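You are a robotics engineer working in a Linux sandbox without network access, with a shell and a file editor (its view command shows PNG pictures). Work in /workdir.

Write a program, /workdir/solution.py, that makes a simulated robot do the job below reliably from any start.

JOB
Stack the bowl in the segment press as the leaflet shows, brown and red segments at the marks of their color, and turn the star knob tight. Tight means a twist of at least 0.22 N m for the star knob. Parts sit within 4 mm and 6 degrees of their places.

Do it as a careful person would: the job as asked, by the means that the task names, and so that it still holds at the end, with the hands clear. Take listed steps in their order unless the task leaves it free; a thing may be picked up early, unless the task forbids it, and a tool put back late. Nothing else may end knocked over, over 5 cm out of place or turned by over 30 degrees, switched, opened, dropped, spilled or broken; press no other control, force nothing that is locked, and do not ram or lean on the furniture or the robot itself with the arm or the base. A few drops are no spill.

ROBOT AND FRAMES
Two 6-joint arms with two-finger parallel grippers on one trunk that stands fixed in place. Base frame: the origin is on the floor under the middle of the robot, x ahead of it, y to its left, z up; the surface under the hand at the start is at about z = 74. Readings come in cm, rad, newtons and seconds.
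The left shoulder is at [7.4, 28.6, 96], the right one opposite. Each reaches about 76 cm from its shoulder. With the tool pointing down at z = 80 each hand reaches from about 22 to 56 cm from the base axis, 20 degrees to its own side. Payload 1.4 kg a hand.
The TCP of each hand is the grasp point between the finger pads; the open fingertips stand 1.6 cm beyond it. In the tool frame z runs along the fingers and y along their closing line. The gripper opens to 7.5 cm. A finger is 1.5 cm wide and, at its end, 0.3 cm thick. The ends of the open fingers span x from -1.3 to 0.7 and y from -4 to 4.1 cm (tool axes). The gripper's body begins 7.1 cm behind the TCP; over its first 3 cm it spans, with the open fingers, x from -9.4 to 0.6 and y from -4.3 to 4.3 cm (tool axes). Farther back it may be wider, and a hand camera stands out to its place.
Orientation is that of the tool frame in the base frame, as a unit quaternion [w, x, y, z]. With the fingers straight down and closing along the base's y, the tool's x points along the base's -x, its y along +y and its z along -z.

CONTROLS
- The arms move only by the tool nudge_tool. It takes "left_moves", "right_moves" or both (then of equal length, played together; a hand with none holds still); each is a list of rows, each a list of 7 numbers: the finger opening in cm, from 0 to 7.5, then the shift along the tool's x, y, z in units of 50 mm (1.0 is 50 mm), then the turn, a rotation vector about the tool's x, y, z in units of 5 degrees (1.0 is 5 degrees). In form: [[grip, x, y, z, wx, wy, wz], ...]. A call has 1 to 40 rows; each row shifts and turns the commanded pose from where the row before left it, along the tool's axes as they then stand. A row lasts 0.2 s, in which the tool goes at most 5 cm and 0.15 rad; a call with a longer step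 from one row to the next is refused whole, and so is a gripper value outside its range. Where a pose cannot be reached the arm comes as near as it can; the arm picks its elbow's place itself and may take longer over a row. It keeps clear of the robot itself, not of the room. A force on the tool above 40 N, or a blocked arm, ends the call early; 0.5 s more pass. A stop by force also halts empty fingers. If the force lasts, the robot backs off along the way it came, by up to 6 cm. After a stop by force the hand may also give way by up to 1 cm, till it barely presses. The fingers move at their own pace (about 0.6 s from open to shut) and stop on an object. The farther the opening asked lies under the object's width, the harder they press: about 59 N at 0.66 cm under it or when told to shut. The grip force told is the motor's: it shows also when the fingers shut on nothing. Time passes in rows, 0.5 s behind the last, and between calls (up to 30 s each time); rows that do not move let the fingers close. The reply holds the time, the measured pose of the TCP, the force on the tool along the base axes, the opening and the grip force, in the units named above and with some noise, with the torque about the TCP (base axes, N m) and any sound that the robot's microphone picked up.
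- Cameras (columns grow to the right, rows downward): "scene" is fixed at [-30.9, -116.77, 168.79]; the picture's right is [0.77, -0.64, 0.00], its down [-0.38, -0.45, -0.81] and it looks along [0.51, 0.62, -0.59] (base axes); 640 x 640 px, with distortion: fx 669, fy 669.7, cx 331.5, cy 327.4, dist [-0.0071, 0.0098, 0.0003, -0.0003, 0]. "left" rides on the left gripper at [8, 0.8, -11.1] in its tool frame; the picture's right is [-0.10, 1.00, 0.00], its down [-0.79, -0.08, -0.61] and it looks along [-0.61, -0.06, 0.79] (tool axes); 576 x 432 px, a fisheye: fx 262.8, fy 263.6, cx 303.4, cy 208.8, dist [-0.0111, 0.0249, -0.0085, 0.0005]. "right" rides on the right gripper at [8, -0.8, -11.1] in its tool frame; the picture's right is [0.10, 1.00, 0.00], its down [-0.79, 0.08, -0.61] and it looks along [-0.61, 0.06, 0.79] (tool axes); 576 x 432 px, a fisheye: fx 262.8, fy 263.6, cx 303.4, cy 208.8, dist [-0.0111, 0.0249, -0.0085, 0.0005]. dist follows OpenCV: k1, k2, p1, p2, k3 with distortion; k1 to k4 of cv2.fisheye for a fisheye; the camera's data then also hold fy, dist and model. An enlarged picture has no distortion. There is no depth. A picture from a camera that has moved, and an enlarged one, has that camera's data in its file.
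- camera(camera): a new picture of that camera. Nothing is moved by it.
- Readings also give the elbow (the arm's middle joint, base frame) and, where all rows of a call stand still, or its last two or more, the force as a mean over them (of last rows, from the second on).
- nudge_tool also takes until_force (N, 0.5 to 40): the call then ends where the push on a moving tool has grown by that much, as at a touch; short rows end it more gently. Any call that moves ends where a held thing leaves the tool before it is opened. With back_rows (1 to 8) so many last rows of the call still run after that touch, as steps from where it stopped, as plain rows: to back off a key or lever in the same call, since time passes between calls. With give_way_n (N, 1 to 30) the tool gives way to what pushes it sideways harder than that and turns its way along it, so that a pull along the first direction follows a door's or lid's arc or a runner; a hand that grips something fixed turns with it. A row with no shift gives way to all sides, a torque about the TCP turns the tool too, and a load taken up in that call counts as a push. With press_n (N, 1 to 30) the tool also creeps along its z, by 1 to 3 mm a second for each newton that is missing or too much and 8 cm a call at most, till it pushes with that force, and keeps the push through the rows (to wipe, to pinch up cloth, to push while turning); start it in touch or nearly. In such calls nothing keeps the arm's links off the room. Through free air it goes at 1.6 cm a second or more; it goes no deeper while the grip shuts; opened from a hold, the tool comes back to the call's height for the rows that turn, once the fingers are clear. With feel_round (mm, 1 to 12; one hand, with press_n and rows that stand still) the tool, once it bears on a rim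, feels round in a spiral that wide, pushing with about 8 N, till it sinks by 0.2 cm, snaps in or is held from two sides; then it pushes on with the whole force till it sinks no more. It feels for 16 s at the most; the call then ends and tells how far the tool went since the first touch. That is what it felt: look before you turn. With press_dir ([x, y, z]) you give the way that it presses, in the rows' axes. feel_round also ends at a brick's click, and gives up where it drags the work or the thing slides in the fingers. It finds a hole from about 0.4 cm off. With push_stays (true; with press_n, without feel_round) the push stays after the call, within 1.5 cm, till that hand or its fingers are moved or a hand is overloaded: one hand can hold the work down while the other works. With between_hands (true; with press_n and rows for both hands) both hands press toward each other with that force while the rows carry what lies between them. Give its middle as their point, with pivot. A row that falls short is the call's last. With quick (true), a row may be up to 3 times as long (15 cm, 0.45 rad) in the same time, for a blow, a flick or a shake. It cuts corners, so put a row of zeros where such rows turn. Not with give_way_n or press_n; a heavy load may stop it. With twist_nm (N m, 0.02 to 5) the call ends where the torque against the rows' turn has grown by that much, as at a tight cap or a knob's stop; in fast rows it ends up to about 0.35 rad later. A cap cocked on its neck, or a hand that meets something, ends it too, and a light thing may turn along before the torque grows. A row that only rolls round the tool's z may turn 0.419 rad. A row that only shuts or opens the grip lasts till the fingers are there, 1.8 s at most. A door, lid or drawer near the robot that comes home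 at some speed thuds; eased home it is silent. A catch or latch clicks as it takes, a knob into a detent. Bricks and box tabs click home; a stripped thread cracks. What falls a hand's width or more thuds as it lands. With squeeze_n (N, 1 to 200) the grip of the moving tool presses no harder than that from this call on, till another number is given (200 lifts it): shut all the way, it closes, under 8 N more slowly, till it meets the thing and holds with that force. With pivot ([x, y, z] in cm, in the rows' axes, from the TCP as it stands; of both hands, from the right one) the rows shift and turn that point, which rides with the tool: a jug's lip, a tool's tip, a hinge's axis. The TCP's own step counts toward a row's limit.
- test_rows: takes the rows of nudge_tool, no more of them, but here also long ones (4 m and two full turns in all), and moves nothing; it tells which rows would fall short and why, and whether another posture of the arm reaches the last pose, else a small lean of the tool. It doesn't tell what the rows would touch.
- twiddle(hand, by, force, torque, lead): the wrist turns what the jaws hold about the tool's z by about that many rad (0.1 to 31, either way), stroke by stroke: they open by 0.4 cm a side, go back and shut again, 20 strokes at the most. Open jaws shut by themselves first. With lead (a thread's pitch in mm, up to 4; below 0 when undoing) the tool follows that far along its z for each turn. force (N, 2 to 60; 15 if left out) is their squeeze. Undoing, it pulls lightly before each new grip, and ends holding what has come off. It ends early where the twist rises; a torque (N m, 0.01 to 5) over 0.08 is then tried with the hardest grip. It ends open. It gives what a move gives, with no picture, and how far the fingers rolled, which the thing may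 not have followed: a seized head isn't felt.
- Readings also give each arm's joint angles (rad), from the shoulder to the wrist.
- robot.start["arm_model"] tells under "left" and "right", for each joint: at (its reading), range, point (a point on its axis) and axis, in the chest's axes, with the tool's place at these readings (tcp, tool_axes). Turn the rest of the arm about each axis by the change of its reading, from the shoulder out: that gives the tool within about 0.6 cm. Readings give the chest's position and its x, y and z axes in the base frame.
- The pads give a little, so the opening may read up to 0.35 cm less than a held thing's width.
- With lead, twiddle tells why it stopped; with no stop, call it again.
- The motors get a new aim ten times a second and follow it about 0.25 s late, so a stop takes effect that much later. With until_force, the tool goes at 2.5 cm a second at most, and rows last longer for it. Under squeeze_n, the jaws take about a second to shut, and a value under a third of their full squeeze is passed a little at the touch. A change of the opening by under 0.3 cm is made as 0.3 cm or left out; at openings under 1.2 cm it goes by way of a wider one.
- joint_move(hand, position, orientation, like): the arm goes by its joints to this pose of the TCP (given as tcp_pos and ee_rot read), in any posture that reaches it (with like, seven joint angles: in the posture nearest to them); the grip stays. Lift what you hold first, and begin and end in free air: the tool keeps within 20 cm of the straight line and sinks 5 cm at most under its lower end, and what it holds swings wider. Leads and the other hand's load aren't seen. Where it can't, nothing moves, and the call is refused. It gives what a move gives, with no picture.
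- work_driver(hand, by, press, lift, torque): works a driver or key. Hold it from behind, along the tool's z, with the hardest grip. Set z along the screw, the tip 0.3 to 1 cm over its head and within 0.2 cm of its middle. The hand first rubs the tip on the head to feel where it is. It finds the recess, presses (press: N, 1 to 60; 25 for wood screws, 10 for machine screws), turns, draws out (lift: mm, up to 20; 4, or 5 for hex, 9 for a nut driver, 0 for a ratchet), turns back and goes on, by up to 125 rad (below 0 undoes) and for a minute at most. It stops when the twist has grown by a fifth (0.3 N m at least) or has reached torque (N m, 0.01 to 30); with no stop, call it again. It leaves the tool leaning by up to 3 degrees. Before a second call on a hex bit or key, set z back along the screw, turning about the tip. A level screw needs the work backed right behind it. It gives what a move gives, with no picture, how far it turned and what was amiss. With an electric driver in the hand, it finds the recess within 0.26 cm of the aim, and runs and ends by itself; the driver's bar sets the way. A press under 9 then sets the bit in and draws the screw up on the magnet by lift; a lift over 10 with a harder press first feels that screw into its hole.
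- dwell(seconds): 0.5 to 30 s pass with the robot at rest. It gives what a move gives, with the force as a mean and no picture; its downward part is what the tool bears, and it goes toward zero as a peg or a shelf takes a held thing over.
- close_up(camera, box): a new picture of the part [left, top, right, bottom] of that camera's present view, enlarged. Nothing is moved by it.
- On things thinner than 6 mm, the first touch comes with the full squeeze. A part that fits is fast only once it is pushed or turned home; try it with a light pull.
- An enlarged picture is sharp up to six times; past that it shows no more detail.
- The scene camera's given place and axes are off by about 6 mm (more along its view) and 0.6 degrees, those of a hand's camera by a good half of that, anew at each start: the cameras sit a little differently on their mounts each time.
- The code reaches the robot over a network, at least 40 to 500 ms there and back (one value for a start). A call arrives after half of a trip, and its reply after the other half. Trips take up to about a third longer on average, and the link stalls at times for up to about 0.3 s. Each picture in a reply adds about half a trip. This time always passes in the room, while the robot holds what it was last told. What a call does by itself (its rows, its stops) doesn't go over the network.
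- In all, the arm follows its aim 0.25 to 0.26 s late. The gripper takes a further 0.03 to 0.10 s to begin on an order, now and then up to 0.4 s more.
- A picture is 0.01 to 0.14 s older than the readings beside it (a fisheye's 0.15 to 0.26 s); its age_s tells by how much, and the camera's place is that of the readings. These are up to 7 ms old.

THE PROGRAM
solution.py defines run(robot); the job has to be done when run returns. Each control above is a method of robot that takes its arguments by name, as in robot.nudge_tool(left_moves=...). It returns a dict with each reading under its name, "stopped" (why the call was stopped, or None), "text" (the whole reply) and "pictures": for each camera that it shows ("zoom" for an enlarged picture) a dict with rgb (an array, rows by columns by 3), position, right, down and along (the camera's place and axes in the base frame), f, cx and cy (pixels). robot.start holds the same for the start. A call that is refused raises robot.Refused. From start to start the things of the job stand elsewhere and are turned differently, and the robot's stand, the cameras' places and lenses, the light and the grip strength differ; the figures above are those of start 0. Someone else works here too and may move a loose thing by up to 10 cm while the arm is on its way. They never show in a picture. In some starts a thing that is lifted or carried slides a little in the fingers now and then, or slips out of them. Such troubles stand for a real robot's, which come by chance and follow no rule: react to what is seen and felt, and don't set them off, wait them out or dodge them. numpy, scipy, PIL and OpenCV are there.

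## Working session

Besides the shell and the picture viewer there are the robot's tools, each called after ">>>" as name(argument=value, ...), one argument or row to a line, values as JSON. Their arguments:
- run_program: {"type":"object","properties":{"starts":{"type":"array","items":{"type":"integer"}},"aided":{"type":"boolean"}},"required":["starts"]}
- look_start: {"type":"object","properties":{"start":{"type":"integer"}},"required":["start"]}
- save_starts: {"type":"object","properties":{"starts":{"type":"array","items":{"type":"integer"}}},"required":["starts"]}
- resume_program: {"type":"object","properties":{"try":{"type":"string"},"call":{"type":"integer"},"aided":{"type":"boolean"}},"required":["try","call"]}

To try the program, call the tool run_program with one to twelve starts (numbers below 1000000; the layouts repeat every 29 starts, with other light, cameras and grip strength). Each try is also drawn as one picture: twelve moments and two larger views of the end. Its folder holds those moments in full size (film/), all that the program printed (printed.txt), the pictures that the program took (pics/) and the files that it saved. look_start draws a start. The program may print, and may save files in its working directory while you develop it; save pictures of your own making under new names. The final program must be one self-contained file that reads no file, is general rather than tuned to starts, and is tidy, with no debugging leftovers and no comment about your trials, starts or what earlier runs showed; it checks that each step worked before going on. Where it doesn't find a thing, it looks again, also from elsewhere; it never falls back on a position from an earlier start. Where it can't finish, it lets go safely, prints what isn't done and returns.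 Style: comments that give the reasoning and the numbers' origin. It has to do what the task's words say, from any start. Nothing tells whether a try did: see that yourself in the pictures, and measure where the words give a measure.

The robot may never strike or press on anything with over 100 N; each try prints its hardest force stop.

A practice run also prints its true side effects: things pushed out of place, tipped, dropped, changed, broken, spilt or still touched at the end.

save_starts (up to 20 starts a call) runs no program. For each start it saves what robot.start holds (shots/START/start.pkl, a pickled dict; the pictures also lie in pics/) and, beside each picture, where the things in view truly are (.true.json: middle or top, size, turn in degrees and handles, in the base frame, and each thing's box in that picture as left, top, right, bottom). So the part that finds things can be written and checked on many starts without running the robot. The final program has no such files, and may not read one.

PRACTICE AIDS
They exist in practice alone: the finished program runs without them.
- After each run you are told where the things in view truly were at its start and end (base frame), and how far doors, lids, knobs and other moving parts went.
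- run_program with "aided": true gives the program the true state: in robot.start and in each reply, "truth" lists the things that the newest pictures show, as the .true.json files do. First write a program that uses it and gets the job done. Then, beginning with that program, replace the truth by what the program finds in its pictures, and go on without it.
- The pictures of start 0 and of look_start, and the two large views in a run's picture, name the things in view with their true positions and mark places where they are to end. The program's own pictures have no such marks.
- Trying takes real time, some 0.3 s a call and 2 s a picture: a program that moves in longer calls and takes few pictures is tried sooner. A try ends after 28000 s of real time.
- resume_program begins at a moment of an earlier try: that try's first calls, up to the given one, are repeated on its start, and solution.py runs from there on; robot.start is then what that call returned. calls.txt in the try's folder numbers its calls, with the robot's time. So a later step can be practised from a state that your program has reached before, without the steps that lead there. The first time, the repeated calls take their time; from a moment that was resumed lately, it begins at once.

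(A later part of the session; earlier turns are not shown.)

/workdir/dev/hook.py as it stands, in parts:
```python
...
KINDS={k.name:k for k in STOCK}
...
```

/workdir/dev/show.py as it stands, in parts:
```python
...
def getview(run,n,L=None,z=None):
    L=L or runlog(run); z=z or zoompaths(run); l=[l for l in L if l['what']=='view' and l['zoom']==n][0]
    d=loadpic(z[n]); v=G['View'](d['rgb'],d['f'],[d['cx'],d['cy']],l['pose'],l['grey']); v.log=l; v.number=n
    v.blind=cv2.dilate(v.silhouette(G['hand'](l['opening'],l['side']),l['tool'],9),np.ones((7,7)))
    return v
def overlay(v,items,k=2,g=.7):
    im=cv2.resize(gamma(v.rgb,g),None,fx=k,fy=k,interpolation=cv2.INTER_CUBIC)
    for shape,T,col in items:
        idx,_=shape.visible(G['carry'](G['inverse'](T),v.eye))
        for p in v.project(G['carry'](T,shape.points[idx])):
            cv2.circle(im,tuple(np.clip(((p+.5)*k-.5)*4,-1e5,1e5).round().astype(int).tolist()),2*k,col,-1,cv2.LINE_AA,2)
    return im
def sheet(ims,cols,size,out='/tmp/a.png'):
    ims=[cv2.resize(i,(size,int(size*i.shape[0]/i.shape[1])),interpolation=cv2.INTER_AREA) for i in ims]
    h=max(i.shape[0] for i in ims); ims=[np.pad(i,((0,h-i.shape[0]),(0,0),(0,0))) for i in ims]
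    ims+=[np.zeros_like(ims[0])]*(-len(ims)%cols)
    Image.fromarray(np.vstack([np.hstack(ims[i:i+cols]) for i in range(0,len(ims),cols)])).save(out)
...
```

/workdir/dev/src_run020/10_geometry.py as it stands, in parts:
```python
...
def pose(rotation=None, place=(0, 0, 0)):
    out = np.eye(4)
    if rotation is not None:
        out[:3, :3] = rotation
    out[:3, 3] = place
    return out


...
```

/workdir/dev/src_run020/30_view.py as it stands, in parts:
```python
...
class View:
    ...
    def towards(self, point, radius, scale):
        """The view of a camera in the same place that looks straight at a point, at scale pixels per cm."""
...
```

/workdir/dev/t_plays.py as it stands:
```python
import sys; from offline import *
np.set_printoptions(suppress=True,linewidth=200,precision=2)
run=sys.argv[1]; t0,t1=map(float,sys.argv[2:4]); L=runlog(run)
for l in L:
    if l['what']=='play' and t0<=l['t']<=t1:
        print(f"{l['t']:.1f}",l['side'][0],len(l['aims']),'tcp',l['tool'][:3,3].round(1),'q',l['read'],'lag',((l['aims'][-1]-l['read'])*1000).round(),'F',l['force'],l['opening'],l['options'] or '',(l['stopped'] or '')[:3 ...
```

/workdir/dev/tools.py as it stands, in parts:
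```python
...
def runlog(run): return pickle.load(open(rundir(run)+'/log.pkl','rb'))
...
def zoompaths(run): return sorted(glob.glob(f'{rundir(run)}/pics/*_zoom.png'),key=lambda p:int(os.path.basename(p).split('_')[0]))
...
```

```bash
cd /workdir; f() { grep -v -E " (gate|step|down|seat) |  step|refit  |   press|   level" runs/022_start$1/trace.txt | cut -c1-190; }; f 46 | tail -62
```

```text
  37.4 z7 mount right True [-1.4  1.   5.3  1.5  0.5  0.6]
 105.3 z21 press [ 39.3 -20.1  75.5] 90.01 board [ 49.3 -20.3] [20.1 43.5]
 105.3 z21 map wr[ 38 -40]t0 mr[ 45 -56]t1 pr[ 63 -61]t1 ss[53 14]t0 bd[ 54 -38]t1 ms[26 -6]t90 ms[32  2]t1 ms[38  2]t0 ms[40 -6]t1 ms[45  2]t0 ms[45 -5]t1 ws[32  9]t0 ws[45  9]t1 ws[40  9]t
 143.3 z22    refit TARGET walnut segment [32.2  8.7 76.4] 0.97 [-1.2  4.6  7.7  1.1  0.4  0.1]
 156.7 z23    held 0.91 118 [-0.3 -0.1  0.4 -0.1 -0.6  0.3] open 2.3
 156.7 z23    narrow right [32.3  9.  83.1] [ 39.2 -26.7  85.2]
 197.9 z33 LEFT walnut segment [ 0.5 -0.1  0.1  0.1 -0.4 -0.1] 0.84 98
 197.9 z33    narrow right [ 39.3 -26.8  85.2] [32.1 15.5 83.1]
 209.2 z34    refit TARGET padauk segment [32.  16.1 77.2] 0.98 [-0.5  0.9  0.6  0.5  0.2  0.1]
 223.6 z35    held 0.95 117 [-0.6 -0.1  0.1  0.  -0.5  0.3] open 2.3
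 223.6 z35    narrow right [31.9 15.3 82.7] [ 33.3 -22.8  85.1]
 260.7 z43 LEFT padauk segment [ 0.3 -0.8  0.1 -0.2 -0.2  0.3] 0.85 95
 260.7 z43    narrow right [ 34.2 -22.4  85.1] [39.2  9.7 82.9]
 270.6 z44    refit TARGET walnut segment [39.6 10.  76.9] 0.96 [ 0.7 -2.8  1.2  0.1 -0.3 -0.1]
 285.0 z45    held 0.93 107 [-1.7  0.   1.  -0.  -1.  -0.7] open 2.3
 323.9 z56 LEFT walnut segment [0.1 0.7 0.2 0.2 0.3 0.5] 0.8 96
 341.2 z57    refit TARGET walnut segment [44.8  9.  76.9] 0.94 [-3.2 -0.5 -0.4 -0.  -0.   0.1]
 354.6 z58    held 0.88 122 [-1.9 -0.   0.5  0.2 -0.2  0. ] open 2.3
 389.2 z68   stall [-0.1  0.  -0.1  0.2  0.7 -0.2] [-0.1  0.   0. ]
 395.3 z70 LEFT walnut segment [-0.3  0.5  0.1  0.  -0.1  0.4] 0.91 100
 395.3 z70 PLAN [call 179] padauk segment [41.9 18.7 76.8] t1 lean 1 pinch 0 left -> [32.9 -5.2] t0 effort 1 lean 0 cost 22 cpu 35 wall 483
 402.9 z71    refit TARGET padauk segment [41.9 18.7 76.8] 0.98 [ 0.6 -1.5 -3.  -0.5 -0.   0.2]
 413.5 z72    held 0.91 118 [-2.2 -0.1  0.4 -0.1 -0.4 -0.5] open 2.3
 427.9 z74    refit TARGET padauk segment [32.8 -5.  76.6] 0.98 [ 0.3  1.4  0.4 -0.1  0.2 -0.3]
 446.2 z75    refit TARGET padauk segment [32.8 -4.8 76.6] 0.98 [ 1.8  1.1  0.7  0.8 -0.3 -0. ]
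 456.3 z76    held 0.95 122 [-0.5  0.1  0.8 -0.1 -0.4  0.2] open 2.3
 493.0 z87 LEFT padauk segment [ 0.5  0.2  0.2 -0.1 -0.4 -0.1] 0.93 96
 493.0 z87 PLAN [call 228] padauk segment [39.8 25.9 75.3] t90 lean 35 pinch 2 left -> [32.9 -5.2] t20 effort 1 lean 35 cost 43 cpu 38 wall 566
 493.0 z87    narrow right [ 39.4 -13.3  85.1] [ 21.3 -50.8 104.2]
 508.0 z88    refit TARGET padauk segment [39.8 25.9 75.3] 0.88 [-1.3 -2.7 -0.  -0.1  0.6 -0.3]
 518.9 z88    !! nudge_tool  stopped in row 6 (left hand): the held thing left the tool
 523.8 z88 SLIPPED 0.0 [39.9 26.2 80.5]
 527.7 z88 HUNT padauk segment [39.8 25.5 79.6] False
 533.2 z89   -> [39.3 25.7 75.4]
 533.2 z89 PLAN [call 242] padauk segment [39.3 25.7 75.4] t90 lean 40 pinch 2 left -> [34.6 11.3] t20 effort 1 lean 30 cost 44 cpu 40 wall 588
 540.5 z90    refit TARGET padauk segment [39.3 25.7 75.4] 0.8 [ -1.4 -11.9   6.8 -33.4 -24.7 -70.7]
 540.5 z90 PICK FAILED 5.24
 540.5 z90 PLAN [call 246] padauk segment [39.1 24.5 76.1] t87 lean 22 pinch 1 left -> [40.6 12.8] t90 effort 1 lean 25 cost 47 cpu 42 wall 594
 551.6 z91    refit TARGET padauk segment [39.1 24.5 76.1] 0.96 [ 4.9 11.9 -6.5 33.2 24.4 70.8]
 551.6 z91 PICK FAILED 4.05
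 551.6 z91 PLAN [call 248] padauk segment [39.6 25.7 75.4] t90 lean 40 pinch 2 left -> [34.6 11.3] t20 effort 1 lean 30 cost 44 cpu 43 wall 601
 562.1 z92    refit TARGET padauk segment [39.6 25.7 75.4] 0.78 [ -4.4 -12.1   7.6 -33.5 -24.8 -70.5]
 562.1 z92 PICK FAILED 5.24
 562.1 z92 PLAN [call 250] padauk segment [39.2 24.5 76.2] t86 lean 22 pinch 1 left -> [40.6 12.8] t90 effort 1 lean 25 cost 47 cpu 45 wall 608
 573.6 z93    refit TARGET padauk segment [39.2 24.5 76.2] 0.96 [ 4.4 12.8 -8.7 32.9 25.3 70.2]
 573.6 z93 PICK FAILED 4.05
 573.6 z93 PLAN [call 252] padauk segment [39.6 25.8 75.3] t89 lean 39 pinch 2 left -> [34.6 11.3] t20 effort 1 lean 30 cost 44 cpu 46 wall 616
 584.0 z94    refit TARGET padauk segment [39.6 25.8 75.3] 0.7 [ 2.3 -0.3 -0.5  0.9 -0.5 -0.6]
 599.2 z94 PICK FAILED 5.17
 599.2 z94 PLAN [call 262] padauk segment [39.8 25.7 75.3] t90 lean 35 pinch 2 left -> [32.9 -5.2] t20 effort 1 lean 35 cost 48 cpu 47 wall 628
 605.5 z95    refit TARGET padauk segment [39.8 25.7 75.3] 0.87 [ 3.7 -4.4  0.2  0.2  0.9 -0.6]
 616.8 z95    !! nudge_tool  stopped in row 5 (left hand): the held thing left the tool
 621.5 z95 SLIPPED 0.0 [40.6 26.1 79.6]
 625.3 z95 HUNT padauk segment [40.4 25.3 78.6] False
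 631.1 z96   -> [37.7 25.1 75.1]
 631.1 z96 PLAN [call 275] padauk segment [37.7 25.1 75.1] t90 lean 35 pinch 2 left -> [34.6 11.3] t20 effort 1 lean 35 cost 50 cpu 49 wall 645
 638.6 z97    refit TARGET padauk segment [37.7 25.1 75.1] 0.81 [ 4.8 -2.6  5.  48.7 63.2 40. ]
 638.6 z97 PICK FAILED 5.2
 638.6 z97 PLAN [call 279] padauk segment [38.2 24.8 75.6] t40 lean 14 pinch 0 left -> [32.9 -5.2] t15 effort 1 lean 15 cost 24 cpu 51 wall 650
 645.0 z98    refit TARGET padauk segment [38.2 24.8 75.6] 0.93 [ -8.1  -3.3   9.4 -35.5  21.6   4.3]
 645.0 z98 PICK FAILED 4.19
 653.9 z98 END cpu 51.63 wall 657.84
```

```bash
cd /workdir; f() { grep -v -E " (gate|step|down|seat) |  step|refit  |   press|   level" runs/022_start$1/trace.txt | cut -c1-190; }; f 35 | tail -62
```

```text
 597.0 z164    held 0.92 111 [-1.9 -0.3 -1.3  0.5 -0.3  0.7] open 2.32
 607.5 z166    refit TARGET walnut segment [32.1 12.8 76.6] 0.98 [ 0.3  1.1 -0.5  0.2 -0.  -0. ]
 620.9 z167    refit TARGET walnut segment [32.1 12.9 76.6] 0.98 [ 0.6  2.9  6.6 -0.1 -0.1 -0.4]
 629.7 z168    held 0.84 122 [-0.2  0.2  0.7 -0.4 -0.1 -0. ] open 2.32
 651.0 z178   stall [ 0.8  0.8 -6.9  0.2 -0.6 -0. ] [1. 1. 0.]
 652.6 z179   stall [ 0.7  0.8 -6.9  0.2 -0.6 -0. ] [1.9 2.1 0. ]
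 654.2 z180   stall [ 0.6  0.9 -6.9  0.2 -0.6  0. ] [2.6 3.1 0. ]
 655.8 z181   stall [ 0.6  0.9 -6.9  0.2 -0.6  0. ] [2.5 3.2 0. ]
 673.6 z188 LEFT walnut segment [-0.1  0.7  0.1  0.1 -0.1 -0.1] 0.69 93
 677.2 z189    refit TARGET maple segment [29.5  3.  77.1] 0.93 [-0.9 -0.9  0.4  0.7 -0.1 -0. ]
 689.0 z190    held 0.85 108 [-1.3  0.3  0.9 -0.4  2.8 -0.5] open 2.3
 712.9 z201 LEFT maple segment [-0.2  0.8 -0.1 -0.2  0.2  0.4] 0.87 91
 712.9 z201    narrow right [ 34.4 -14.3  85.6] [44.  -3.8 82.5]
 723.2 z202    refit TARGET maple segment [44.  -3.9 76.5] 0.97 [ 2.   2.   4.9  0.7  0.6 -0.4]
 733.6 z203    held 0.87 108 [-2.8  0.1  1.7  0.6 -1.   0.1] open 2.3
 733.6 z203    narrow right [44.4 -3.8 82.9] [ 30.7 -20.4  85.5]
 740.3 z205    held 0.83 108 [-0.3 -0.   0.2 -0.1  3.1  0.1] open 2.3
 755.5 z213    held 0.45 108 [-0.  0. -0. -0. -0.  0.] open 2.3
 759.2 z214 LEFT maple segment [-0.6  0.4 -0.  -0.3 -0.  -0.1] 0.88 85
 759.2 z214    narrow right [ 30.8 -20.6  85.4] [35.  -6.1 83. ]
 768.1 z215    refit TARGET maple segment [35.1 -5.9 77. ] 0.96 [ 0.3 -1.2 -1.  -0.8 -0.1 -0.3]
 777.2 z216    held 0.91 120 [-1.  -0.   1.5  0.4  0.3 -0.5] open 2.32
 798.7 z224 LEFT maple segment [ 0.5 -0.2 -0.1 -0.2  0.2  0. ] 0.92 103
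 798.7 z224    narrow right [ 41.  -25.8  85. ] [39.2  5.2 82.8]
 806.2 z225    refit TARGET maple segment [39.2  5.3 76.8] 0.94 [-0.6  1.6  4.2  1.  -0.  -0.2]
 815.7 z226    held 0.89 115 [-1.  -0.1  1.2  0.4  2.2  0.3] open 2.3
 815.7 z226    narrow right [39.4  5.4 83.2] [ 33.8 -25.7  85.3]
 845.1 z233 LEFT maple segment [ 0.4 -0.4 -0.  -0.1  0.4  0.1] 0.92 103
 845.1 z233    narrow right [ 33.7 -25.9  84.9] [42.6  2.  83.2]
 858.3 z234    refit TARGET maple segment [42.7  2.1 77.1] 0.94 [ 0.4 -0.2 -0.6  0.3  0.2  0.1]
 866.5 z235    held 0.84 104 [-0.7 -0.1  0.1  0.1  2.5 -0.1] open 2.3
 883.8 z244    held 0.46 106 [ 0. -0.  0.  0.  0.  0.] open 2.3
 887.7 z245 LEFT maple segment [ 0.4 -0.4 -0.1 -0.2 -0.1  1. ] 0.94 90
 887.7 z245 PLAN [call 613] maple segment [24.  -4.8 75.6] t90 lean 35 pinch 2 left -> [32.2 -2.2] t20 effort 1 lean 35 cost 42 cpu 64 wall 1073
 905.8 z246    refit TARGET maple segment [24.  -4.8 75.6] 0.78 [-4.1 -1.4 -1.9 -0.9  0.5  0.9]
 912.6 z246    !! nudge_tool  stopped in row 7 (left hand): the held thing left the tool
 916.7 z246 SLIPPED 0.0 [23.9 -4.6 80.7]
 920.0 z246 HUNT maple segment [23.3 -5.1 79.7] False
 936.6 z247   -> [24.  -5.2 75.4]
 936.6 z247 PLAN [call 627] maple segment [24.  -5.2 75.4] t89 lean 34 pinch 2 left -> [32.2 -2.2] t20 effort 1 lean 35 cost 47 cpu 66 wall 1101
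 953.9 z248    refit TARGET maple segment [24.  -5.2 75.4] 0.8 [-5.3 -0.7 -0.4 -1.2  1.2  0.5]
 962.3 z248    !! nudge_tool  stopped in row 7 (left hand): the held thing left the tool
 966.5 z248 SLIPPED 0.04 [24.4 -5.2 80.8]
 969.9 z248 HUNT maple segment [23.8 -5.7 79.9] False
 986.5 z249   -> [24.3 -5.4 75.4]
 986.5 z249 PLAN [call 647] maple segment [24.3 -5.4 75.4] t89 lean 34 pinch 2 left -> [32.2 -2.2] t20 effort 2 lean 35 cost 52 cpu 69 wall 1129
1003.7 z250    refit TARGET maple segment [24.3 -5.4 75.4] 0.8 [-5.7 -0.8  0.  -1.2  1.3  0.8]
1011.6 z250    !! nudge_tool  heard: thud stopped in row 7 (left hand): the held thing left the tool
1016.0 z250 SLIPPED 0.0 [24.2 -4.9 80.8]
1019.2 z250 HUNT maple segment [23.6 -5.5 79.8] False
1035.0 z251   -> [23.7 -5.3 75.5]
1035.0 z251 PLAN [call 666] maple segment [23.7 -5.3 75.5] t90 lean 35 pinch 2 left -> [32.2 -2.2] t20 effort 1 lean 35 cost 57 cpu 71 wall 1157
1051.6 z252    refit TARGET maple segment [23.7 -5.3 75.5] 0.8 [-3.4 -0.2 -1.  -0.7  0.7  0.7]
1058.4 z252    !! nudge_tool  stopped in row 7 (left hand): the held thing left the tool
1062.6 z252 SLIPPED 0.0 [24.  -4.9 80.8]
1065.9 z252 HUNT maple segment [23.5 -5.5 79.8] False
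1081.2 z253   -> [23.4 -5.6 75.3]
1081.2 z253 PLAN [call 683] maple segment [23.4 -5.6 75.3] t89 lean 34 pinch 2 left -> [32.2 -2.2] t20 effort 1 lean 35 cost 62 cpu 73 wall 1186
1097.0 z254    refit TARGET maple segment [23.4 -5.6 75.3] 0.78 [-4.2 -2.   0.1 -0.9  1.6  2.1]
1105.5 z254    !! nudge_tool  heard: thud, thud, thud stopped in row 9 (left hand): the held thing left the tool
1110.2 z254 SLIPPED 0.0 [23.4 -5.  80.7]
1124.2 z254 END cpu 73.24 wall 1214.1
```

```bash
cd /workdir/dev; cat > crops.py <<'E'
"""python3 crops.py RUN cols size z.. : the first rest/held fit of each view, enlarged, raw and drawn"""
from offline import *
run,cols,size=sys.argv[1],int(sys.argv[2]),int(sys.argv[3]); L=runlog(run); z=zoompaths(run); ims=[]; tag='rest'; R=None
for a in sys.argv[4:]:
    if a in('rest','held','left'): tag=a; continue
    if a.startswith('r='): R=float(a[2:]); continue
    n=int(a); v=getview(run,n,L,z); f=[f for f in L if f['what']=='fit' and f['zoom']==n and f['tag']==tag][0]; k=KINDS[f['kind']]; T=v.pose@f['pose']; r=R or 2*k.radius
    s=v.towards(T[:3,3],r,150/r)
    for items in([],[(k.shape,T,(0,255,0))]):
        im=overlay(s,items,1,.7); cv2.putText(im,f'{n} s{f["score"]:.2f} m{f["match"]:.2f}',(3,14),0,.5,(255,255,0),1); ims.append(im)
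sheet(ims,cols,size)
E
python3 crops.py 22_46 6 300 88 90 91 92 94 95 97 98
```

```text
(no output)
```

View /tmp/a.png

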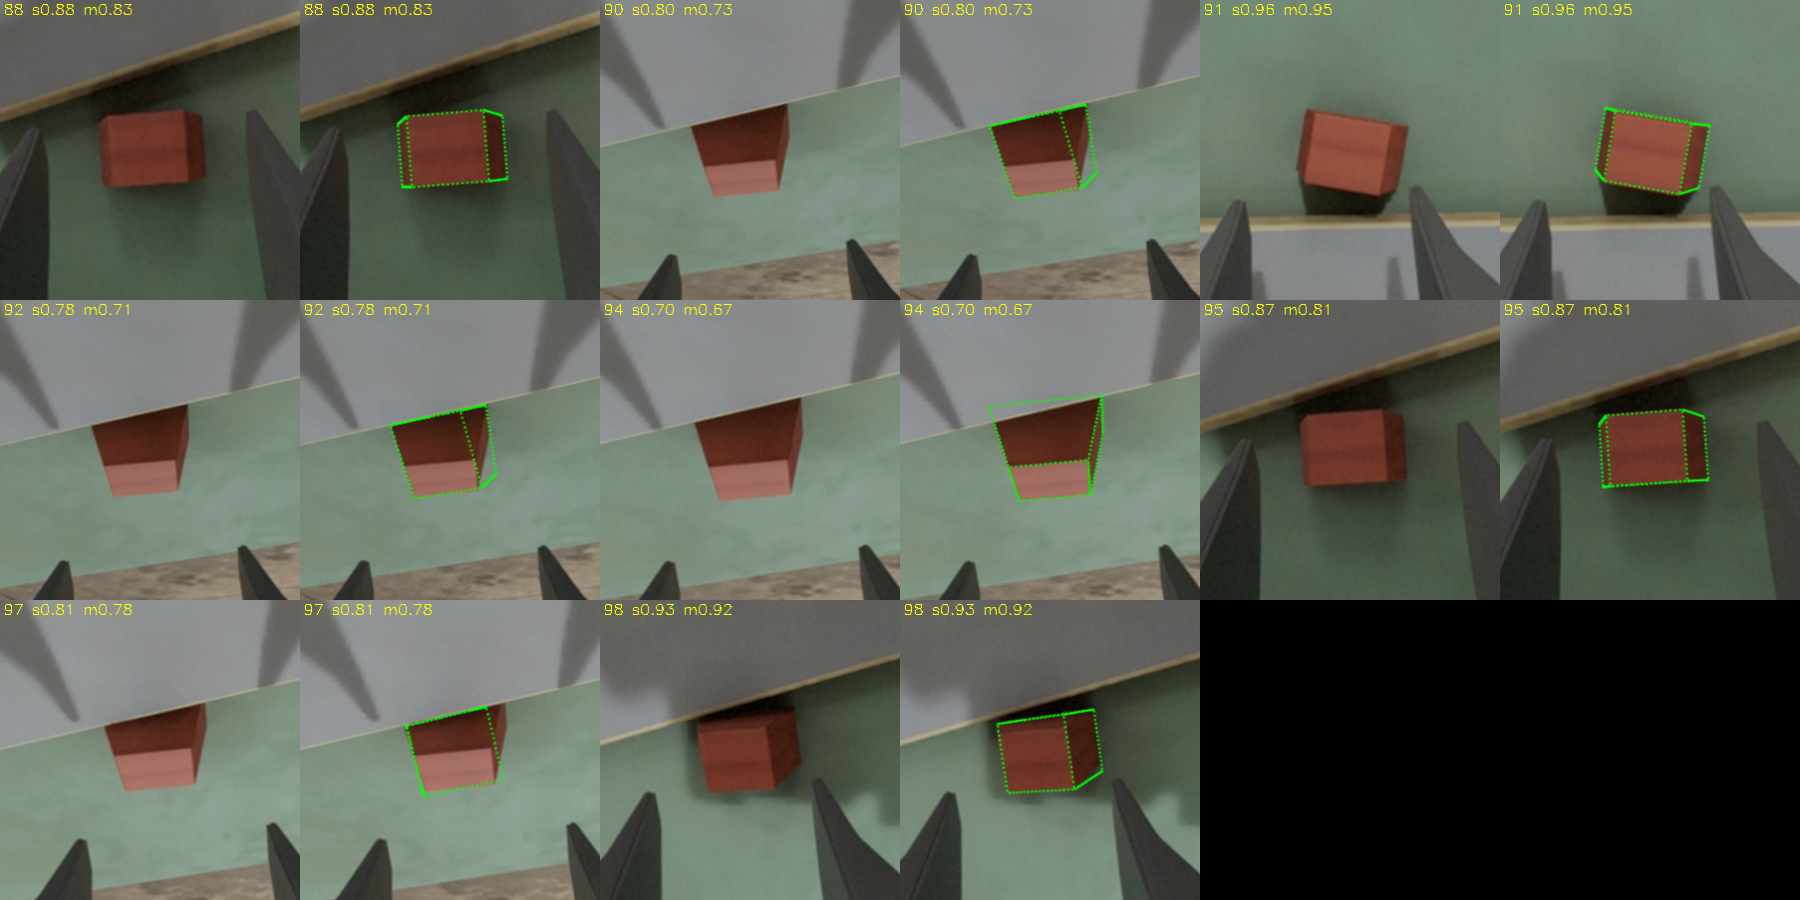

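```bash
cd /workdir; f() { grep -v -E " (gate|step|down|seat) |  step|refit  |   press|   level|narrow" runs/022_start$1/trace.txt | cut -c1-200; }; f 55 | grep -v "held 0.[89]" | tail -52; echo; f 32 | tail -22
```

```text
   9.1 z0 mount left True [ 0.5  3.  -2.7 -4.4  1.9 -1.4]
  28.8 z7 mount right True [-7.1 -6.4  2.7 -4.2  1.1  3.2]
  90.0 z21 press [ 33.  -25.2  75.5] 89.32 board [ 43.1 -25.3] [20.4 43.5]
  90.0 z21 map wr[ 31 -46]t1 mr[ 39 -61]t0 pr[ 56 -67]t0 ss[49 -2]t0 bd[ 54 -18]t1 ms[ 19 -14]t90 ms[ 40 -11]t0 ms[32 -3]t0 ms[ 28 -10]t0 ms[26 -3]t0 ms[38 -3]t0 ws[30  4]t0 ws[40  4]t0 ws[24  3]t0 ps
 136.7 z22    refit TARGET walnut segment [30.   3.9 76.5] 0.94 [-1.9  0.6  7.6  0.3  0.8  0.4]
 168.3 z32 LEFT walnut segment [-0.1  0.6  0.1  0.2 -0.3  0.4] 0.82 112
 176.3 z33    refit TARGET walnut segment [39.8  4.5 76.9] 0.97 [-1.7  0.1  0.9  0.1  0.1  0.1]
 209.3 z44   stall [-1.   0.2 -3.3 -0.3 -0.1  0.1] [-1.3  0.2  0. ]
 214.3 z46 LEFT walnut segment [ 0.6  0.4  0.1 -0.2 -0.   0.6] 0.9 100
 218.6 z47    refit TARGET walnut segment [23.6  2.9 76.2] 0.96 [-0.9  2.6  8.   0.3  0.1 -0.3]
 249.1 z58 LEFT walnut segment [ 0.4 -0.1  0.1  0.  -0.2 -0. ] 0.9 97
 259.5 z59    refit TARGET padauk segment [38.2 10.6 77.1] 0.99 [-0.1  2.6  1.9  0.3 -0.1 -0.1]
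 293.6 z68 LEFT padauk segment [ 0.2 -0.7  0.2 -0.1 -0.1  0.5] 0.92 95
 293.6 z68 PLAN [call 169] padauk segment [23.  11.5 77.2] t1 lean 1 pinch 0 left -> [27.8  6.1] t0 effort 1 lean 0 cost 22 cpu 43 wall 424
 304.5 z69    refit TARGET padauk segment [23.  11.5 77.2] 0.97 [-3.3 -2.8 -7.3 -0.2  0.1 -0.2]
 304.5 z69 PICK FAILED 4.22
 304.5 z69 PLAN [call 172] padauk segment [22.6 11.3 76.4] t1 lean 5 pinch 0 left -> [27.8  6.1] t0 effort 1 lean 5 cost 22 cpu 44 wall 431
 306.8 z70    refit TARGET padauk segment [22.6 11.3 76.4] 0.97 [ 0.1 -0.7  0.7 -0.2  0.2 -0.2]
 327.0 z73    refit TARGET padauk segment [27.7  6.1 76.6] 0.96 [-0.   2.7  0.5  0.1  0.2  0.8]
 341.4 z74    refit TARGET padauk segment [27.7  6.4 76.6] 0.97 [ 2.7  2.2  4.3  0.7 -0.1  0.3]
 375.0 z86 LEFT padauk segment [-0.   0.9 -0.1 -0.1 -0.3 -1.7] 0.74 96
 375.0 z86 PLAN [call 221] padauk segment [30.7 21.1 75.2] t90 lean 38 pinch 0 left -> [ 34.  -11.9] t20 effort 1 lean 35 cost 31 cpu 47 wall 499
 385.6 z87    refit TARGET padauk segment [30.7 21.1 75.2] 0.99 [-7.   0.5  3.7 -0.1 -0.   1. ]
 406.8 z90    refit TARGET padauk segment [ 33.6 -12.   76.6] 0.98 [-0.   3.4  1.  -0.8  0.5  1.8]
 420.0 z91    refit TARGET padauk segment [ 33.6 -11.7  76.7] 0.99 [ 1.3  3.1  0.3  0.4 -0.6  0.4]
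 442.8 z102    !! nudge_tool  stops so far: 1, the hardest at 72 N stopped in row 1 (right hand): the force on the tool passed its limit at 72 N (the readings are from after the stop)
 447.0 z103 LEFT padauk segment [-0.1  0.2 -0.   0.2 -0.1 -2.1] 0.57 126
 452.3 z104    refit TARGET maple segment [32.2 -3.1 76.8] 0.96 [-1.  -0.1  2.4  0.8  0.5  0.2]
 492.9 z115   stall [ 0.1  1.3 -0.2  0.1 -0.2 -0.1] [0.1 1.7 0. ]
 496.5 z117 LEFT maple segment [-0.2 -0.2 -0.1  0.3  0.1 -0.1] 0.87 113
 511.9 z118    refit TARGET maple segment [28.3 -9.9 76.9] 0.96 [ 1.8  0.  -0.8  0.2  0.1  0.2]
 541.0 z127 LEFT maple segment [ 0.4 -0.4 -0.1 -0.1  0.1  0.2] 0.93 91
 546.7 z128    refit TARGET maple segment [38.5 -3.  76.8] 0.96 [-1.1 -0.1  1.2  0.3 -0.   0.2]
 567.8 z136    held 0.75 133 [ -5.6  -0.1   6.2  -0.  -11.7  -0.2] open 2.32
 571.3 z137 LEFT maple segment [ 0.2 -0.2 -0.  -0.  -0.4  0.1] 0.92 136
 577.2 z138    refit TARGET maple segment [ 40.2 -11.4  76.6] 0.96 [0.8 4.1 2.2 0.8 0.1 0. ]
 604.0 z149   stall [ 2.2  1.6 -7.3  0.  -0.9 -0.2] [2.8 2.1 0. ]
 605.6 z150   stall [ 2.1  1.6 -7.3 -0.  -0.9 -0.1] [3.2 2.4 0. ]
 606.9 z151   stall [ 2.1  1.6 -7.3 -0.  -0.9 -0.1] [3.2 2.4 0. ]
 608.3 z152   stall [ 2.1  1.6 -7.3 -0.  -0.9 -0.1] [3.2 2.4 0. ]
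 627.7 z162   stall [-0.8  0.3 -1.4  0.4 -0.1  0.3] [-1.1  0.4  0. ]
 631.3 z164 LEFT maple segment [-0.1  1.  -0.  -0.1  0.1  0.3] 0.89 91
 635.1 z165    refit TARGET maple segment [26.  -3.1 76.9] 0.96 [-0.4  0.6  1.   0.5  0.3  0.7]
 672.9 z176 LEFT maple segment [-0.6 -0.6 -0.1 -0.   0.2 -0. ] 0.93 110
 672.9 z176 REVIEW maple segment
 684.3 z177    refit TARGET maple segment [ 19.6 -14.   75.4] 0.99 [-2.3 -0.4 -0.1 -0.   0.   0. ]
 684.3 z177 REVIEW maple segment
 689.5 z178    refit TARGET maple segment [ 19.4 -14.1  75.4] 0.99 [ 0.3 -1.1  0.7 -0.   0.   0. ]
 689.5 z178 REVIEW maple segment
 694.8 z179    refit TARGET maple segment [ 19.4 -14.2  75.5] 0.98 [ 2.8  2.4 -2.1  4.1 -2.3 -0.1]
 706.4 z179 END cpu 75.76 wall 853.16

 687.4 z156   stall [ 2.2  0.2 -7.5  0.2 -0.6 -0.2] [4.  0.4 0. ]
 689.0 z157   stall [ 2.2  0.2 -7.5  0.2 -0.6 -0.2] [4.  0.4 0. ]
 690.6 z158   stall [ 2.2  0.1 -7.5  0.2 -0.6 -0.2] [4.  0.3 0. ]
 713.1 z169 LEFT maple segment [ 0.  -0.1  0.   0.1  0.1  0. ] 0.85 96
 713.1 z169 PLAN [call 446] maple segment [19.8 -2.9 76.9] t1 lean 15 pinch 3 left -> [27.3 -2. ] t0 effort 2 lean 14 cost 28 cpu 72 wall 833
 728.2 z170    refit TARGET maple segment [19.8 -2.9 76.9] 0.95 [ 1.2 -3.4 -3.3 -0.8 -0.3 -0.6]
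 736.0 z171    held 0.95 122 [-0.2 -0.2 -3.3 14.2  0.1  1.7] open 2.34
 745.9 z173    refit TARGET maple segment [27.2 -1.9 76.6] 0.98 [-0.1  1.5 -0.2 -0.1  0.1  0.5]
 758.6 z174    refit TARGET maple segment [27.2 -1.8 76.6] 0.97 [-1.1  1.1  2.7  0.1 -0.2  0.1]
 766.6 z175    held 0.94 109 [-1.4 -0.1  1.  -0.2 -0.2 -0.1] open 2.3
 779.8 z182   stall [ 2.3  0.6 -7.1 -0.3 -1.1  0.5] [3.  0.8 0. ]
 782.1 z183   stall [ 2.4  0.5 -7.  -0.4 -1.2  0.2] [3.9 1.  0. ]
 783.6 z184   stall [ 2.3  0.6 -7.1 -0.4 -1.1  0.1] [3.9 1.  0. ]
 785.2 z185   stall [ 2.3  0.6 -7.  -0.4 -1.2  0.1] [3.9 1.  0. ]
 807.7 z195 LEFT maple segment [ 0.2  0.3  0.   0.1  0.  -0.6] 0.87 92
 807.7 z195 REVIEW maple segment
 822.5 z196    refit TARGET maple segment [19.2  2.8 77. ] 0.98 [ 1.6 -1.3 -3.4 -0.8 -1.4 -0.3]
 822.5 z196 REVIEW maple segment
 827.1 z197    refit TARGET maple segment [19.4  2.7 76.6] 0.99 [-0.7  0.1  0.5  0.  -0.1 -0.1]
 827.1 z197 REVIEW maple segment
 833.0 z198    refit TARGET maple segment [19.3  2.7 76.7] 0.92 [ 2.6 -0.9 -2.1  0.1  0.   0.4]
 843.0 z198 END cpu 87.6 wall 961.18
```

```bash
cd /workdir/dev; ls -t | head -30; ls ../runs/019_start3; tail -40 ../runs/019_start3/solution.py; head -c 3000 ../runs/019_start3/trace.txt; grep PLAN ../runs/017_start3/trace.txt | cut -c1-150 | head -20
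```

```text
crops.py
t_map.py
t_plans.py
src_run020
t_guess.py
opt_survey.py
hook.py
src_run017
t_route.py
t_scan2.py
t_trunk.py
t_scan.py
exp2.py
t_plays.py
t_knob.py
src
show.py
t_wash.py
offline.py
res_data.py
opt_rod.py
src_run013
resume.py
tools.py
t_seat.py
t_plan.py
t_why.py
w_world.py
t_hand.py
t_dbg.py
calls.txt
film
film.png
pics
printed.txt
scan.pkl
scan.txt
solution.py
            job.finish()
    except (Stuck, robot.Refused) as reason:
        print("Stopped:", reason)
    for item in job.undone():
        print("Not done:", item)


import pickle,re
def run(robot):
    job=Job(robot); out=open('scan.txt','w'); R=[]; rnd=np.random.default_rng(int(robot.start['left_tcp_pos'][0]*100))
    for arm in job.arms:
        arm.anchor()
        if arm.tool[2,3]<98: arm.glide(shift(Z*(98-arm.tool[2,3]))@arm.tool,.5)
    for arm in job.arms: arm.errors[:]=0; arm.follow([job.overhead(arm,55*DEG)]); arm.set_grip(4.5)
    def test(arm,Ts):
        T=arm.chain.forward(arm.aim); rows=[]
        for N in Ts:
            st=inverse(T)@N; T=N
            rows.append([float(arm.grip)]+np.r_[st[:3,3]/5,turn_vector(st[:3,:3])/(5*DEG)].tolist())
        try: t=robot.test_rows(**{arm.side+'_moves':rows})['text']
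        except robot.Refused as e: t='REFUSED '+str(e)
        return t
    n=0
    while n<110:
        arm=job.arms[n%2]; s=np.sign(arm.foot[1])
        lean=rnd.uniform(0,55*DEG)*(rnd.random()<.8); Rm=turn(polar(lean,rnd.uniform(0,2*np.pi)))@turn(Z*rnd.uniform(-np.pi,np.pi))@DOWN
        p=np.array([0,s*rnd.uniform(-12,62),rnd.uniform(76,92)])
        xs=np.arange(55,8,-.5); Ts=np.array([pose(Rm,p+X*x) for x in xs]); qs=arm.chain.backward(Ts); ok=arm.chain.leeway(qs)>.06
        cl=np.array([job.room.clearance(arm,q,4.5,[(TRUNK,FIXED)],20) if o else -9 for q,o in zip(qs,ok)])
        good=np.flatnonzero(ok&(cl>6))
        if not len(good): continue
        i=good[-1]; j=i
        while j+1<len(xs) and ok[j+1] and j-i<29: j+=1
        if cl[j]>0.5: continue
        way=job.room.route(arm,qs[i]) if False else None
        hi=arm.nearest(shift(Z*(100-Ts[i][2,3])+X*4)@Ts[i],qs[i])
        lead=list(np.linspace(arm.aim,hi,8)[1:])+list(np.linspace(hi,qs[i],4)[1:])
        t=test(arm,[arm.chain.forward(q) for q in lead[:-1]]+list(Ts[i:j+1])); n+=1
        print(arm.side,p.round(),round(lean/DEG),'::',t[:200].replace('\n',' | '),file=out,flush=True); R.append((arm.side,np.array(lead[:-1]+list(qs[i:j+1])),t))
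    pickle.dump((R,{k:v for k,v in robot.start.items()}),open('scan.pkl','wb'))
  93.0 z21 PLAN [call 45] walnut segment [27.1  8.7 76.4] t0 lean 0 pinch 0 right -> seat 180 effort 0 lean 0 cost 10 cpu 34 wall 187
 176.8 z29 PLAN [call 73] walnut segment [33.4  9.  77.3] t1 lean 6 pinch 0 right -> seat -60 effort 0 lean 5 cost 10 cpu 36 wall 244
 195.6 z31 REPLAN False
 205.8 z33 PLAN [call 89] padauk segment [27.1 15.8 77.1] t1 lean 9 pinch 0 left -> seat 0 effort 0 lean 10 cost 11 cpu 38 wall 272
 254.3 z45 PLAN [call 121] walnut segment [30.7  9.6 77. ] t1 lean 1 pinch 0 right -> seat -60 effort 0 lean 0 cost 10 cpu 39 wall 320
 297.0 z53 PLAN [call 146] padauk segment [32.  21.4 76.5] t1 lean 34 pinch 0 right -> seat -120 effort 0 lean 35 cost 17 cpu 41 wall 357
 315.2 z55 REPLAN False
 329.4 z57 PLAN [call 162] padauk segment [29.4 12.4 77. ] t2 lean 2 pinch 0 right -> seat -120 effort 0 lean 0 cost 10 cpu 42 wall 388
 388.4 z80 PLAN [call 218] walnut segment [19.3 13.4 76.5] t1 lean 31 pinch 0 left -> [23.3 11.4] t15 effort 1 lean 15 cost 26 cpu 46 wall 463
 400.1 z81 PLAN [call 221] walnut segment [19.3 13.5 76.4] t1 lean 36 pinch 0 left -> [23.3 11.4] t20 effort 1 lean 15 cost 27 cpu 47 wall 472
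 420.6 z85 PLAN [call 236] walnut segment [23.4 12.  76.6] t1 lean 1 pinch 0 right -> seat 60 effort 0 lean 0 cost 10 cpu 47 wall 491
 444.4 z88 REPLAN True
 457.2 z90 PLAN [call 254] walnut segment [23.4 11.4 76.9] t1 lean 1 pinch 0 right -> seat 60 effort 0 lean 0 cost 10 cpu 51 wall 524
 493.9 z102 PLAN [call 284] padauk segment [22.9 29.2 75.3] t1 lean 15 pinch 0 left -> [29.3 12.9] t0 effort 1 lean 15 cost 23 cpu 55 wall 565
 508.7 z103 PLAN [call 288] padauk segment [22.2 28.2 75.2] t2 lean 22 pinch 0 left -> [29.3 12.9] t5 effort 1 lean 15 cost 24 cpu 56 wall 575
 528.9 z107 PLAN [call 303] padauk segment [29.2 12.8 76.5] t0 lean 5 pinch 0 right -> seat 120 effort 0 lean 5 cost 10 cpu 56 wall 592
 552.0 z110 REPLAN True
 563.4 z112 PLAN [call 321] padauk segment [29.4 12.7 76.9] t0 lean 5 pinch 0 right -> seat 120 effort 0 lean 5 cost 10 cpu 60 wall 624
 608.2 z120 PLAN [call 348] maple segment [26.9 -4.8 76.6] t0 lean 0 pinch 0 right -> seat -150 effort 0 lean 0 cost 10 cpu 63 wall 669
 650.2 z128 PLAN [call 372] maple segment [33.8 -2.4 76.8] t1 lean 1 pinch 0 right -> seat -90 effort 0 lean 0 cost 10 cpu 66 wall 709head: cannot open '../runs/019_start3/trace.txt' for reading: No such file or directory
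```

```bash
cd /workdir/dev; cat t_scan2.py; echo ----; cat t_trunk.py | head -30; echo ----; head -8 ../runs/019_start3/scan.txt | cut -c1-260; grep PLAN ../runs/017_start3/trace.txt | cut -c1-150 | sed -n 21,32p
```

```text
from t_scan import *
from scipy.optimize import minimize
D=[]
for arm,qs,f,t in rows:
    if f is not None and f<=10: continue
    m=re.search(r'short by ([\d.]+) cm',t); sh=float(m.group(1)) if m else 0
    body='body' in t
    def pts(q):
        T=arm.tool_at(q); H=hand(4.5,arm.side)
        return [carry(T,CACHE[(k,arm.side)].skin) for k in KS]+[arm.chain.balls(q)]
    KS=['fing','body','cam','stalk','motor','sock']; parts(arm,qs[-1])
    D.append(dict(hit=f is not None and body,free=[pts(q) for q in qs[10:(f-1 if f else None)][::-1][:12:3]],at=pts(qs[f-1]) if f else None,short=sh,q=qs[(f or 0)-1],t=t))
print(len(D),sum(d['hit'] for d in D))
def sd(P,p):
    fx,hw,top,bot,tr,tt=p[:6]
    d=np.abs(P-[ (fx-8)/2,0,(top+bot)/2])-[(fx+8)/2,hw,(top-bot)/2]; a=np.linalg.norm(np.maximum(d,0),axis=1)+np.minimum(d.max(1),0)
    r=np.hypot(P[:,0]-6,np.abs(P[:,1])-30); d=np.c_[r-tr,P[:,2]-tt,top-P[:,2]]; b=np.linalg.norm(np.maximum(d,0),axis=1)+np.minimum(d.max(1),0)
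    return np.minimum(a,b)
def cl(G,p,all=False):
    v=[sd(P,p).min()-m for P,m in zip(G,[p[6],p[7],p[8],p[8],p[9],p[7],p[10]])]
    return (min(v),int(np.argmin(v))) if all else min(v)
def cost(p):
    c=0
    for d in D:
        if d['free']: c+=min(min(min(cl(G,p) for G in d['free'][:2]),0)**2,2)
        if d['hit']: c+=min(max(cl(d['at'],p),0)**2,2)
    return c+.01*np.square(p[6:10]).sum()
for d in D:
    for G in d['free']+([d['at']] if d['at'] else []):
        for i in range(6): G[i]=G[i][np.argsort(G[i][:,0])[:len(G[i])//2+1]][::2] if len(G[i])>150 else G[i]
p=np.array([16,43.5,86,80,5.5,100,0,0,0,0,4.]); r=minimize(cost,p,method='Powell',options=dict(maxfev=450,xtol=.05)); p=r.x; print(p,r.fun)
for d in D:
    a=cl(d['free'][0],p,True) if d['free'] else (9,0); b=cl(d['at'],p,True) if d['hit'] else None
    if a[0]<-.4 or (b and b[0]>.3): print('free',np.round(a,1),'hit',b and np.round(b,1),d['short'],d['q'],(d['at'] or d['free'][0])[6][-2:].ravel())
----
from offline import *
s=pickle.load(open('/workdir/shots/3/start.pkl','rb')); p=s['pictures']['scene']
C=camera_pose(p); im=gamma(p['rgb'],.55).copy(); k=2; im=cv2.resize(im,None,fx=k,fy=k,interpolation=cv2.INTER_CUBIC)
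def pr(P):
    L=carry(inverse(C),P); return (L[:,:2]/L[:,2:]*p['f']+[p['cx'],p['cy']])*k
for z,col in((92.3,(255,0,0)),(86,(0,255,0)),(80,(0,255,255))):
    P=np.array([[-8,-44,z],[16.3,-44,z],[16.3,44,z],[-8,44,z]]); cv2.polylines(im,[pr(P).astype(np.int32)],True,col,1)
Image.fromarray(im[350:1150,100:1100]).save('/tmp/a.png')
----
left [ 0. 13. 87.] 0 :: left hand would fall short: row 35, 36, 37, 38, 39 (row 35: the arm would meet the robot's body; short by 0.5 cm and 0.0 rad; no clear posture reaches the last pose from here; it does with the tool tu
right [ 0. -3. 81.] 16 :: every row is in reach
left [ 0. -6. 86.] 0 :: left hand would fall short: row 35, 36, 37, 38, 39 (row 35: the arm would meet the robot's body; short by 0.7 cm and 0.0 rad; no clear posture reaches the last pose from here)
right [ 0.  9. 92.] 0 :: every row is in reach
left [ 0. 37. 80.] 0 :: left hand would fall short: row 36, 37, 38, 39 (row 36: the arm would meet the robot's body; short by 0.4 cm and 0.0 rad; no clear posture reaches the last pose from here)
right [  0. -18.  85.] 0 :: right hand would fall short: row 37, 38, 39 (row 37: the arm would meet the robot's body; short by 0.3 cm and 0.0 rad; no clear posture reaches the last pose from here)
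left [ 0. 36. 78.] 32 :: left hand would fall short: row 26, 27, 28, 29, 30, 31, 32, 33, 34, 35, 36, 37, 38, 39 (row 26: the arm would meet the robot's body; short by 0.7 cm and 0.0 rad; no clear posture reaches the last pose
right [ 0. -3. 87.] 35 :: every row is in reach
 712.2 z151 PLAN [call 427] maple segment [34.3  3.5 76.7] t0 lean 0 pinch 0 right -> seat 90 effort 0 lean 0 cost 10 cpu 70 wall 796
 752.1 z162 PLAN [call 458] maple segment [27.2  1.8 76.9] t3 lean 3 pinch 0 right -> seat 150 effort 0 lean 5 cost 10 cpu 72 wall 838
 816.8 z183 PLAN [call 510] maple segment [20.  -3.  76.9] t1 lean 50 pinch 2 left -> [27.7 -2.1] t20 effort 1 lean 30 cost 48 cpu 76 wall 922
 832.8 z184 PLAN [call 514] maple segment [19.1  2.5 76.7] t2 lean 30 pinch 0 left -> [29.2 -2.1] t20 effort 1 lean 10 cost 26 cpu 78 wall 931
 871.2 z188 PLAN [call 530] maple segment [28.4 -1.7 76.8] t0 lean 0 pinch 0 right -> seat -30 effort 0 lean 0 cost 10 cpu 79 wall 960
 949.7 z218 PLAN [call 599] maple segment [20.1 -3.1 76.8] t1 lean 50 pinch 2 left -> [29.2 -2.1] t20 effort 1 lean 30 cost 48 cpu 84 wall 1056
 985.8 z222 PLAN [call 616] maple segment [29.4 -2.  76.5] t1 lean 5 pinch 0 left -> seat 30 effort 0 lean 5 cost 10 cpu 85 wall 1081
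1027.9 z233 PLAN [call 648] spider [51.7  3.9 78.9] t0 lean 30 pinch 1 right -> seat 60 effort 0 lean 30 cost 15 cpu 86 wall 1122
1080.3 z242 PLAN [call 678] walnut ring [ 26.7 -40.6  76.6] t1 lean 1 pinch 0 right -> seat 0 effort 0 lean 0 cost 10 cpu 88 wall 1184
1128.5 z253 PLAN [call 706] maple ring [ 34.4 -61.6  77. ] t1 lean 9 pinch 0 right -> seat 0 effort 0 lean 10 cost 11 cpu 91 wall 1233
1176.9 z263 PLAN [call 732] padauk ring [ 57.7 -59.1  76.5] t1 lean 15 pinch 7 right -> [32.2  0.9] t0 effort 2 lean 14 cost 35 cpu 98 wall 1283
1207.4 z267 PLAN [call 750] padauk ring [31.9  0.8 76.8] t0 lean 10 pinch 1 right -> seat 0 effort 0 lean 10 cost 13 cpu 98 wall 1313
```

```bash
cd /workdir; awk '$1>=425 && $1<=449' runs/022_start55/trace.txt | cut -c1-200; cd dev; python3 t_plays.py 22_55 428 448 | cut -c1-220
```

```text
 427.6 z92    held 0.96 142 [-1.1  0.3  0.3 -0.  -0.  -0.3] open 2.32
 433.7 z95 gate [  0.6  -1.1 -35.8  -0.1   0.2   0.1]
 435.9 z96 gate [  3.9   0.3 -19.9  -0.1  -0.6   0.1]
 437.2 z97 gate [  4.    0.4 -19.9  -0.3  -0.6  -0.1]
 438.6 z98 gate [  4.    0.4 -19.9  -0.3  -0.6  -0.1]
 440.0 z99 gate [  4.    0.5 -19.9  -0.4  -0.7  -0.1]
 441.4 z100 gate [  4.    0.6 -19.9  -0.4  -0.7  -0. ]
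 442.8 z101 gate [  4.    0.6 -19.8  -0.4  -0.7  -0. ]
 442.8 z102 down [ 4.   0.7 -7.4 -0.4 -0.7 -0. ]
 442.8 z102    !! nudge_tool  stops so far: 1, the hardest at 72 N stopped in row 1 (right hand): the force on the tool passed its limit at 72 N (the readings are from after the stop)
 447.0 z103 LEFT padauk segment [-0.1  0.2 -0.   0.2 -0.1 -2.1] 0.57 126
 447.0 z103 PLAN [call 267] maple segment [32.2 -3.1 76.8] t0 lean 0 pinch 0 right -> seat 90 effort 0 lean 0 cost 10 cpu 50 wall 573
431.4 r 15 tcp [ 33.  -18.4  85. ] q [0.37 0.32 1.98 0.77 1.58 0.39] lag [-12. -32.   7. -10. -20. -17.] F [ 7.23  4.32 -0.95] 2.32  
433.7 r 7 tcp [ 33.  -18.4  83.1] q [0.37 0.36 2.02 0.7  1.57 0.4 ] lag [-12.  23.   9. -15. -18.   8.] F [-0.06  0.94  3.34] 2.32  
435.9 r 7 tcp [ 32.4 -18.5  81.4] q [0.36 0.4  2.05 0.64 1.57 0.4 ] lag [ -13.   72.   47. -114.  -14.  -18.] F [ 2.19  2.05 21.99] 2.32  
437.2 r 3 tcp [ 32.5 -18.5  81.4] q [0.36 0.4  2.05 0.64 1.57 0.39] lag [ -13.   81.   50. -112.   -9.  -17.] F [ 2.32  2.   24.61] 2.32  
438.6 r 3 tcp [ 32.5 -18.5  81.4] q [0.36 0.4  2.05 0.64 1.57 0.39] lag [ -12.   76.   46. -104.   20.  -16.] F [-0.12  1.2  23.17] 2.32  
440.0 r 3 tcp [ 32.5 -18.6  81.4] q [0.36 0.4  2.05 0.64 1.57 0.39] lag [ -12.   76.   47. -104.   25.  -16.] F [-0.11  1.55 22.87] 2.32  
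441.4 r 3 tcp [ 32.6 -18.6  81.4] q [0.36 0.4  2.05 0.64 1.57 0.39] lag [ -11.   76.   46. -104.   28.  -15.] F [-0.37  1.83 23.14] 2.32  
442.8 r 3 tcp [ 32.6 -18.6  81.4] q [0.36 0.4  2.05 0.64 1.57 0.39] lag [ -10.   75.   47. -105.   32.  -15.] F [-0.32  1.83 22.38] 2.32  
444.8 r 1 tcp [ 32.8 -18.8  80.5] q [0.36 0.42 2.07 0.61 1.57 0.39] lag [ -6.  62.  34. -74.  33. -12.] F [ 0.3 -0.3 -0.1] 3.99  stopped in row 1 (right hand):
447.0 r 8 tcp [ 32.8 -19.   84.9] q [0.35 0.32 1.99 0.78 1.58 0.39] lag [  3. -31. -18.  16.  -4.   3.] F [ 0.3  -0.43 -4.78] 4.9  
```

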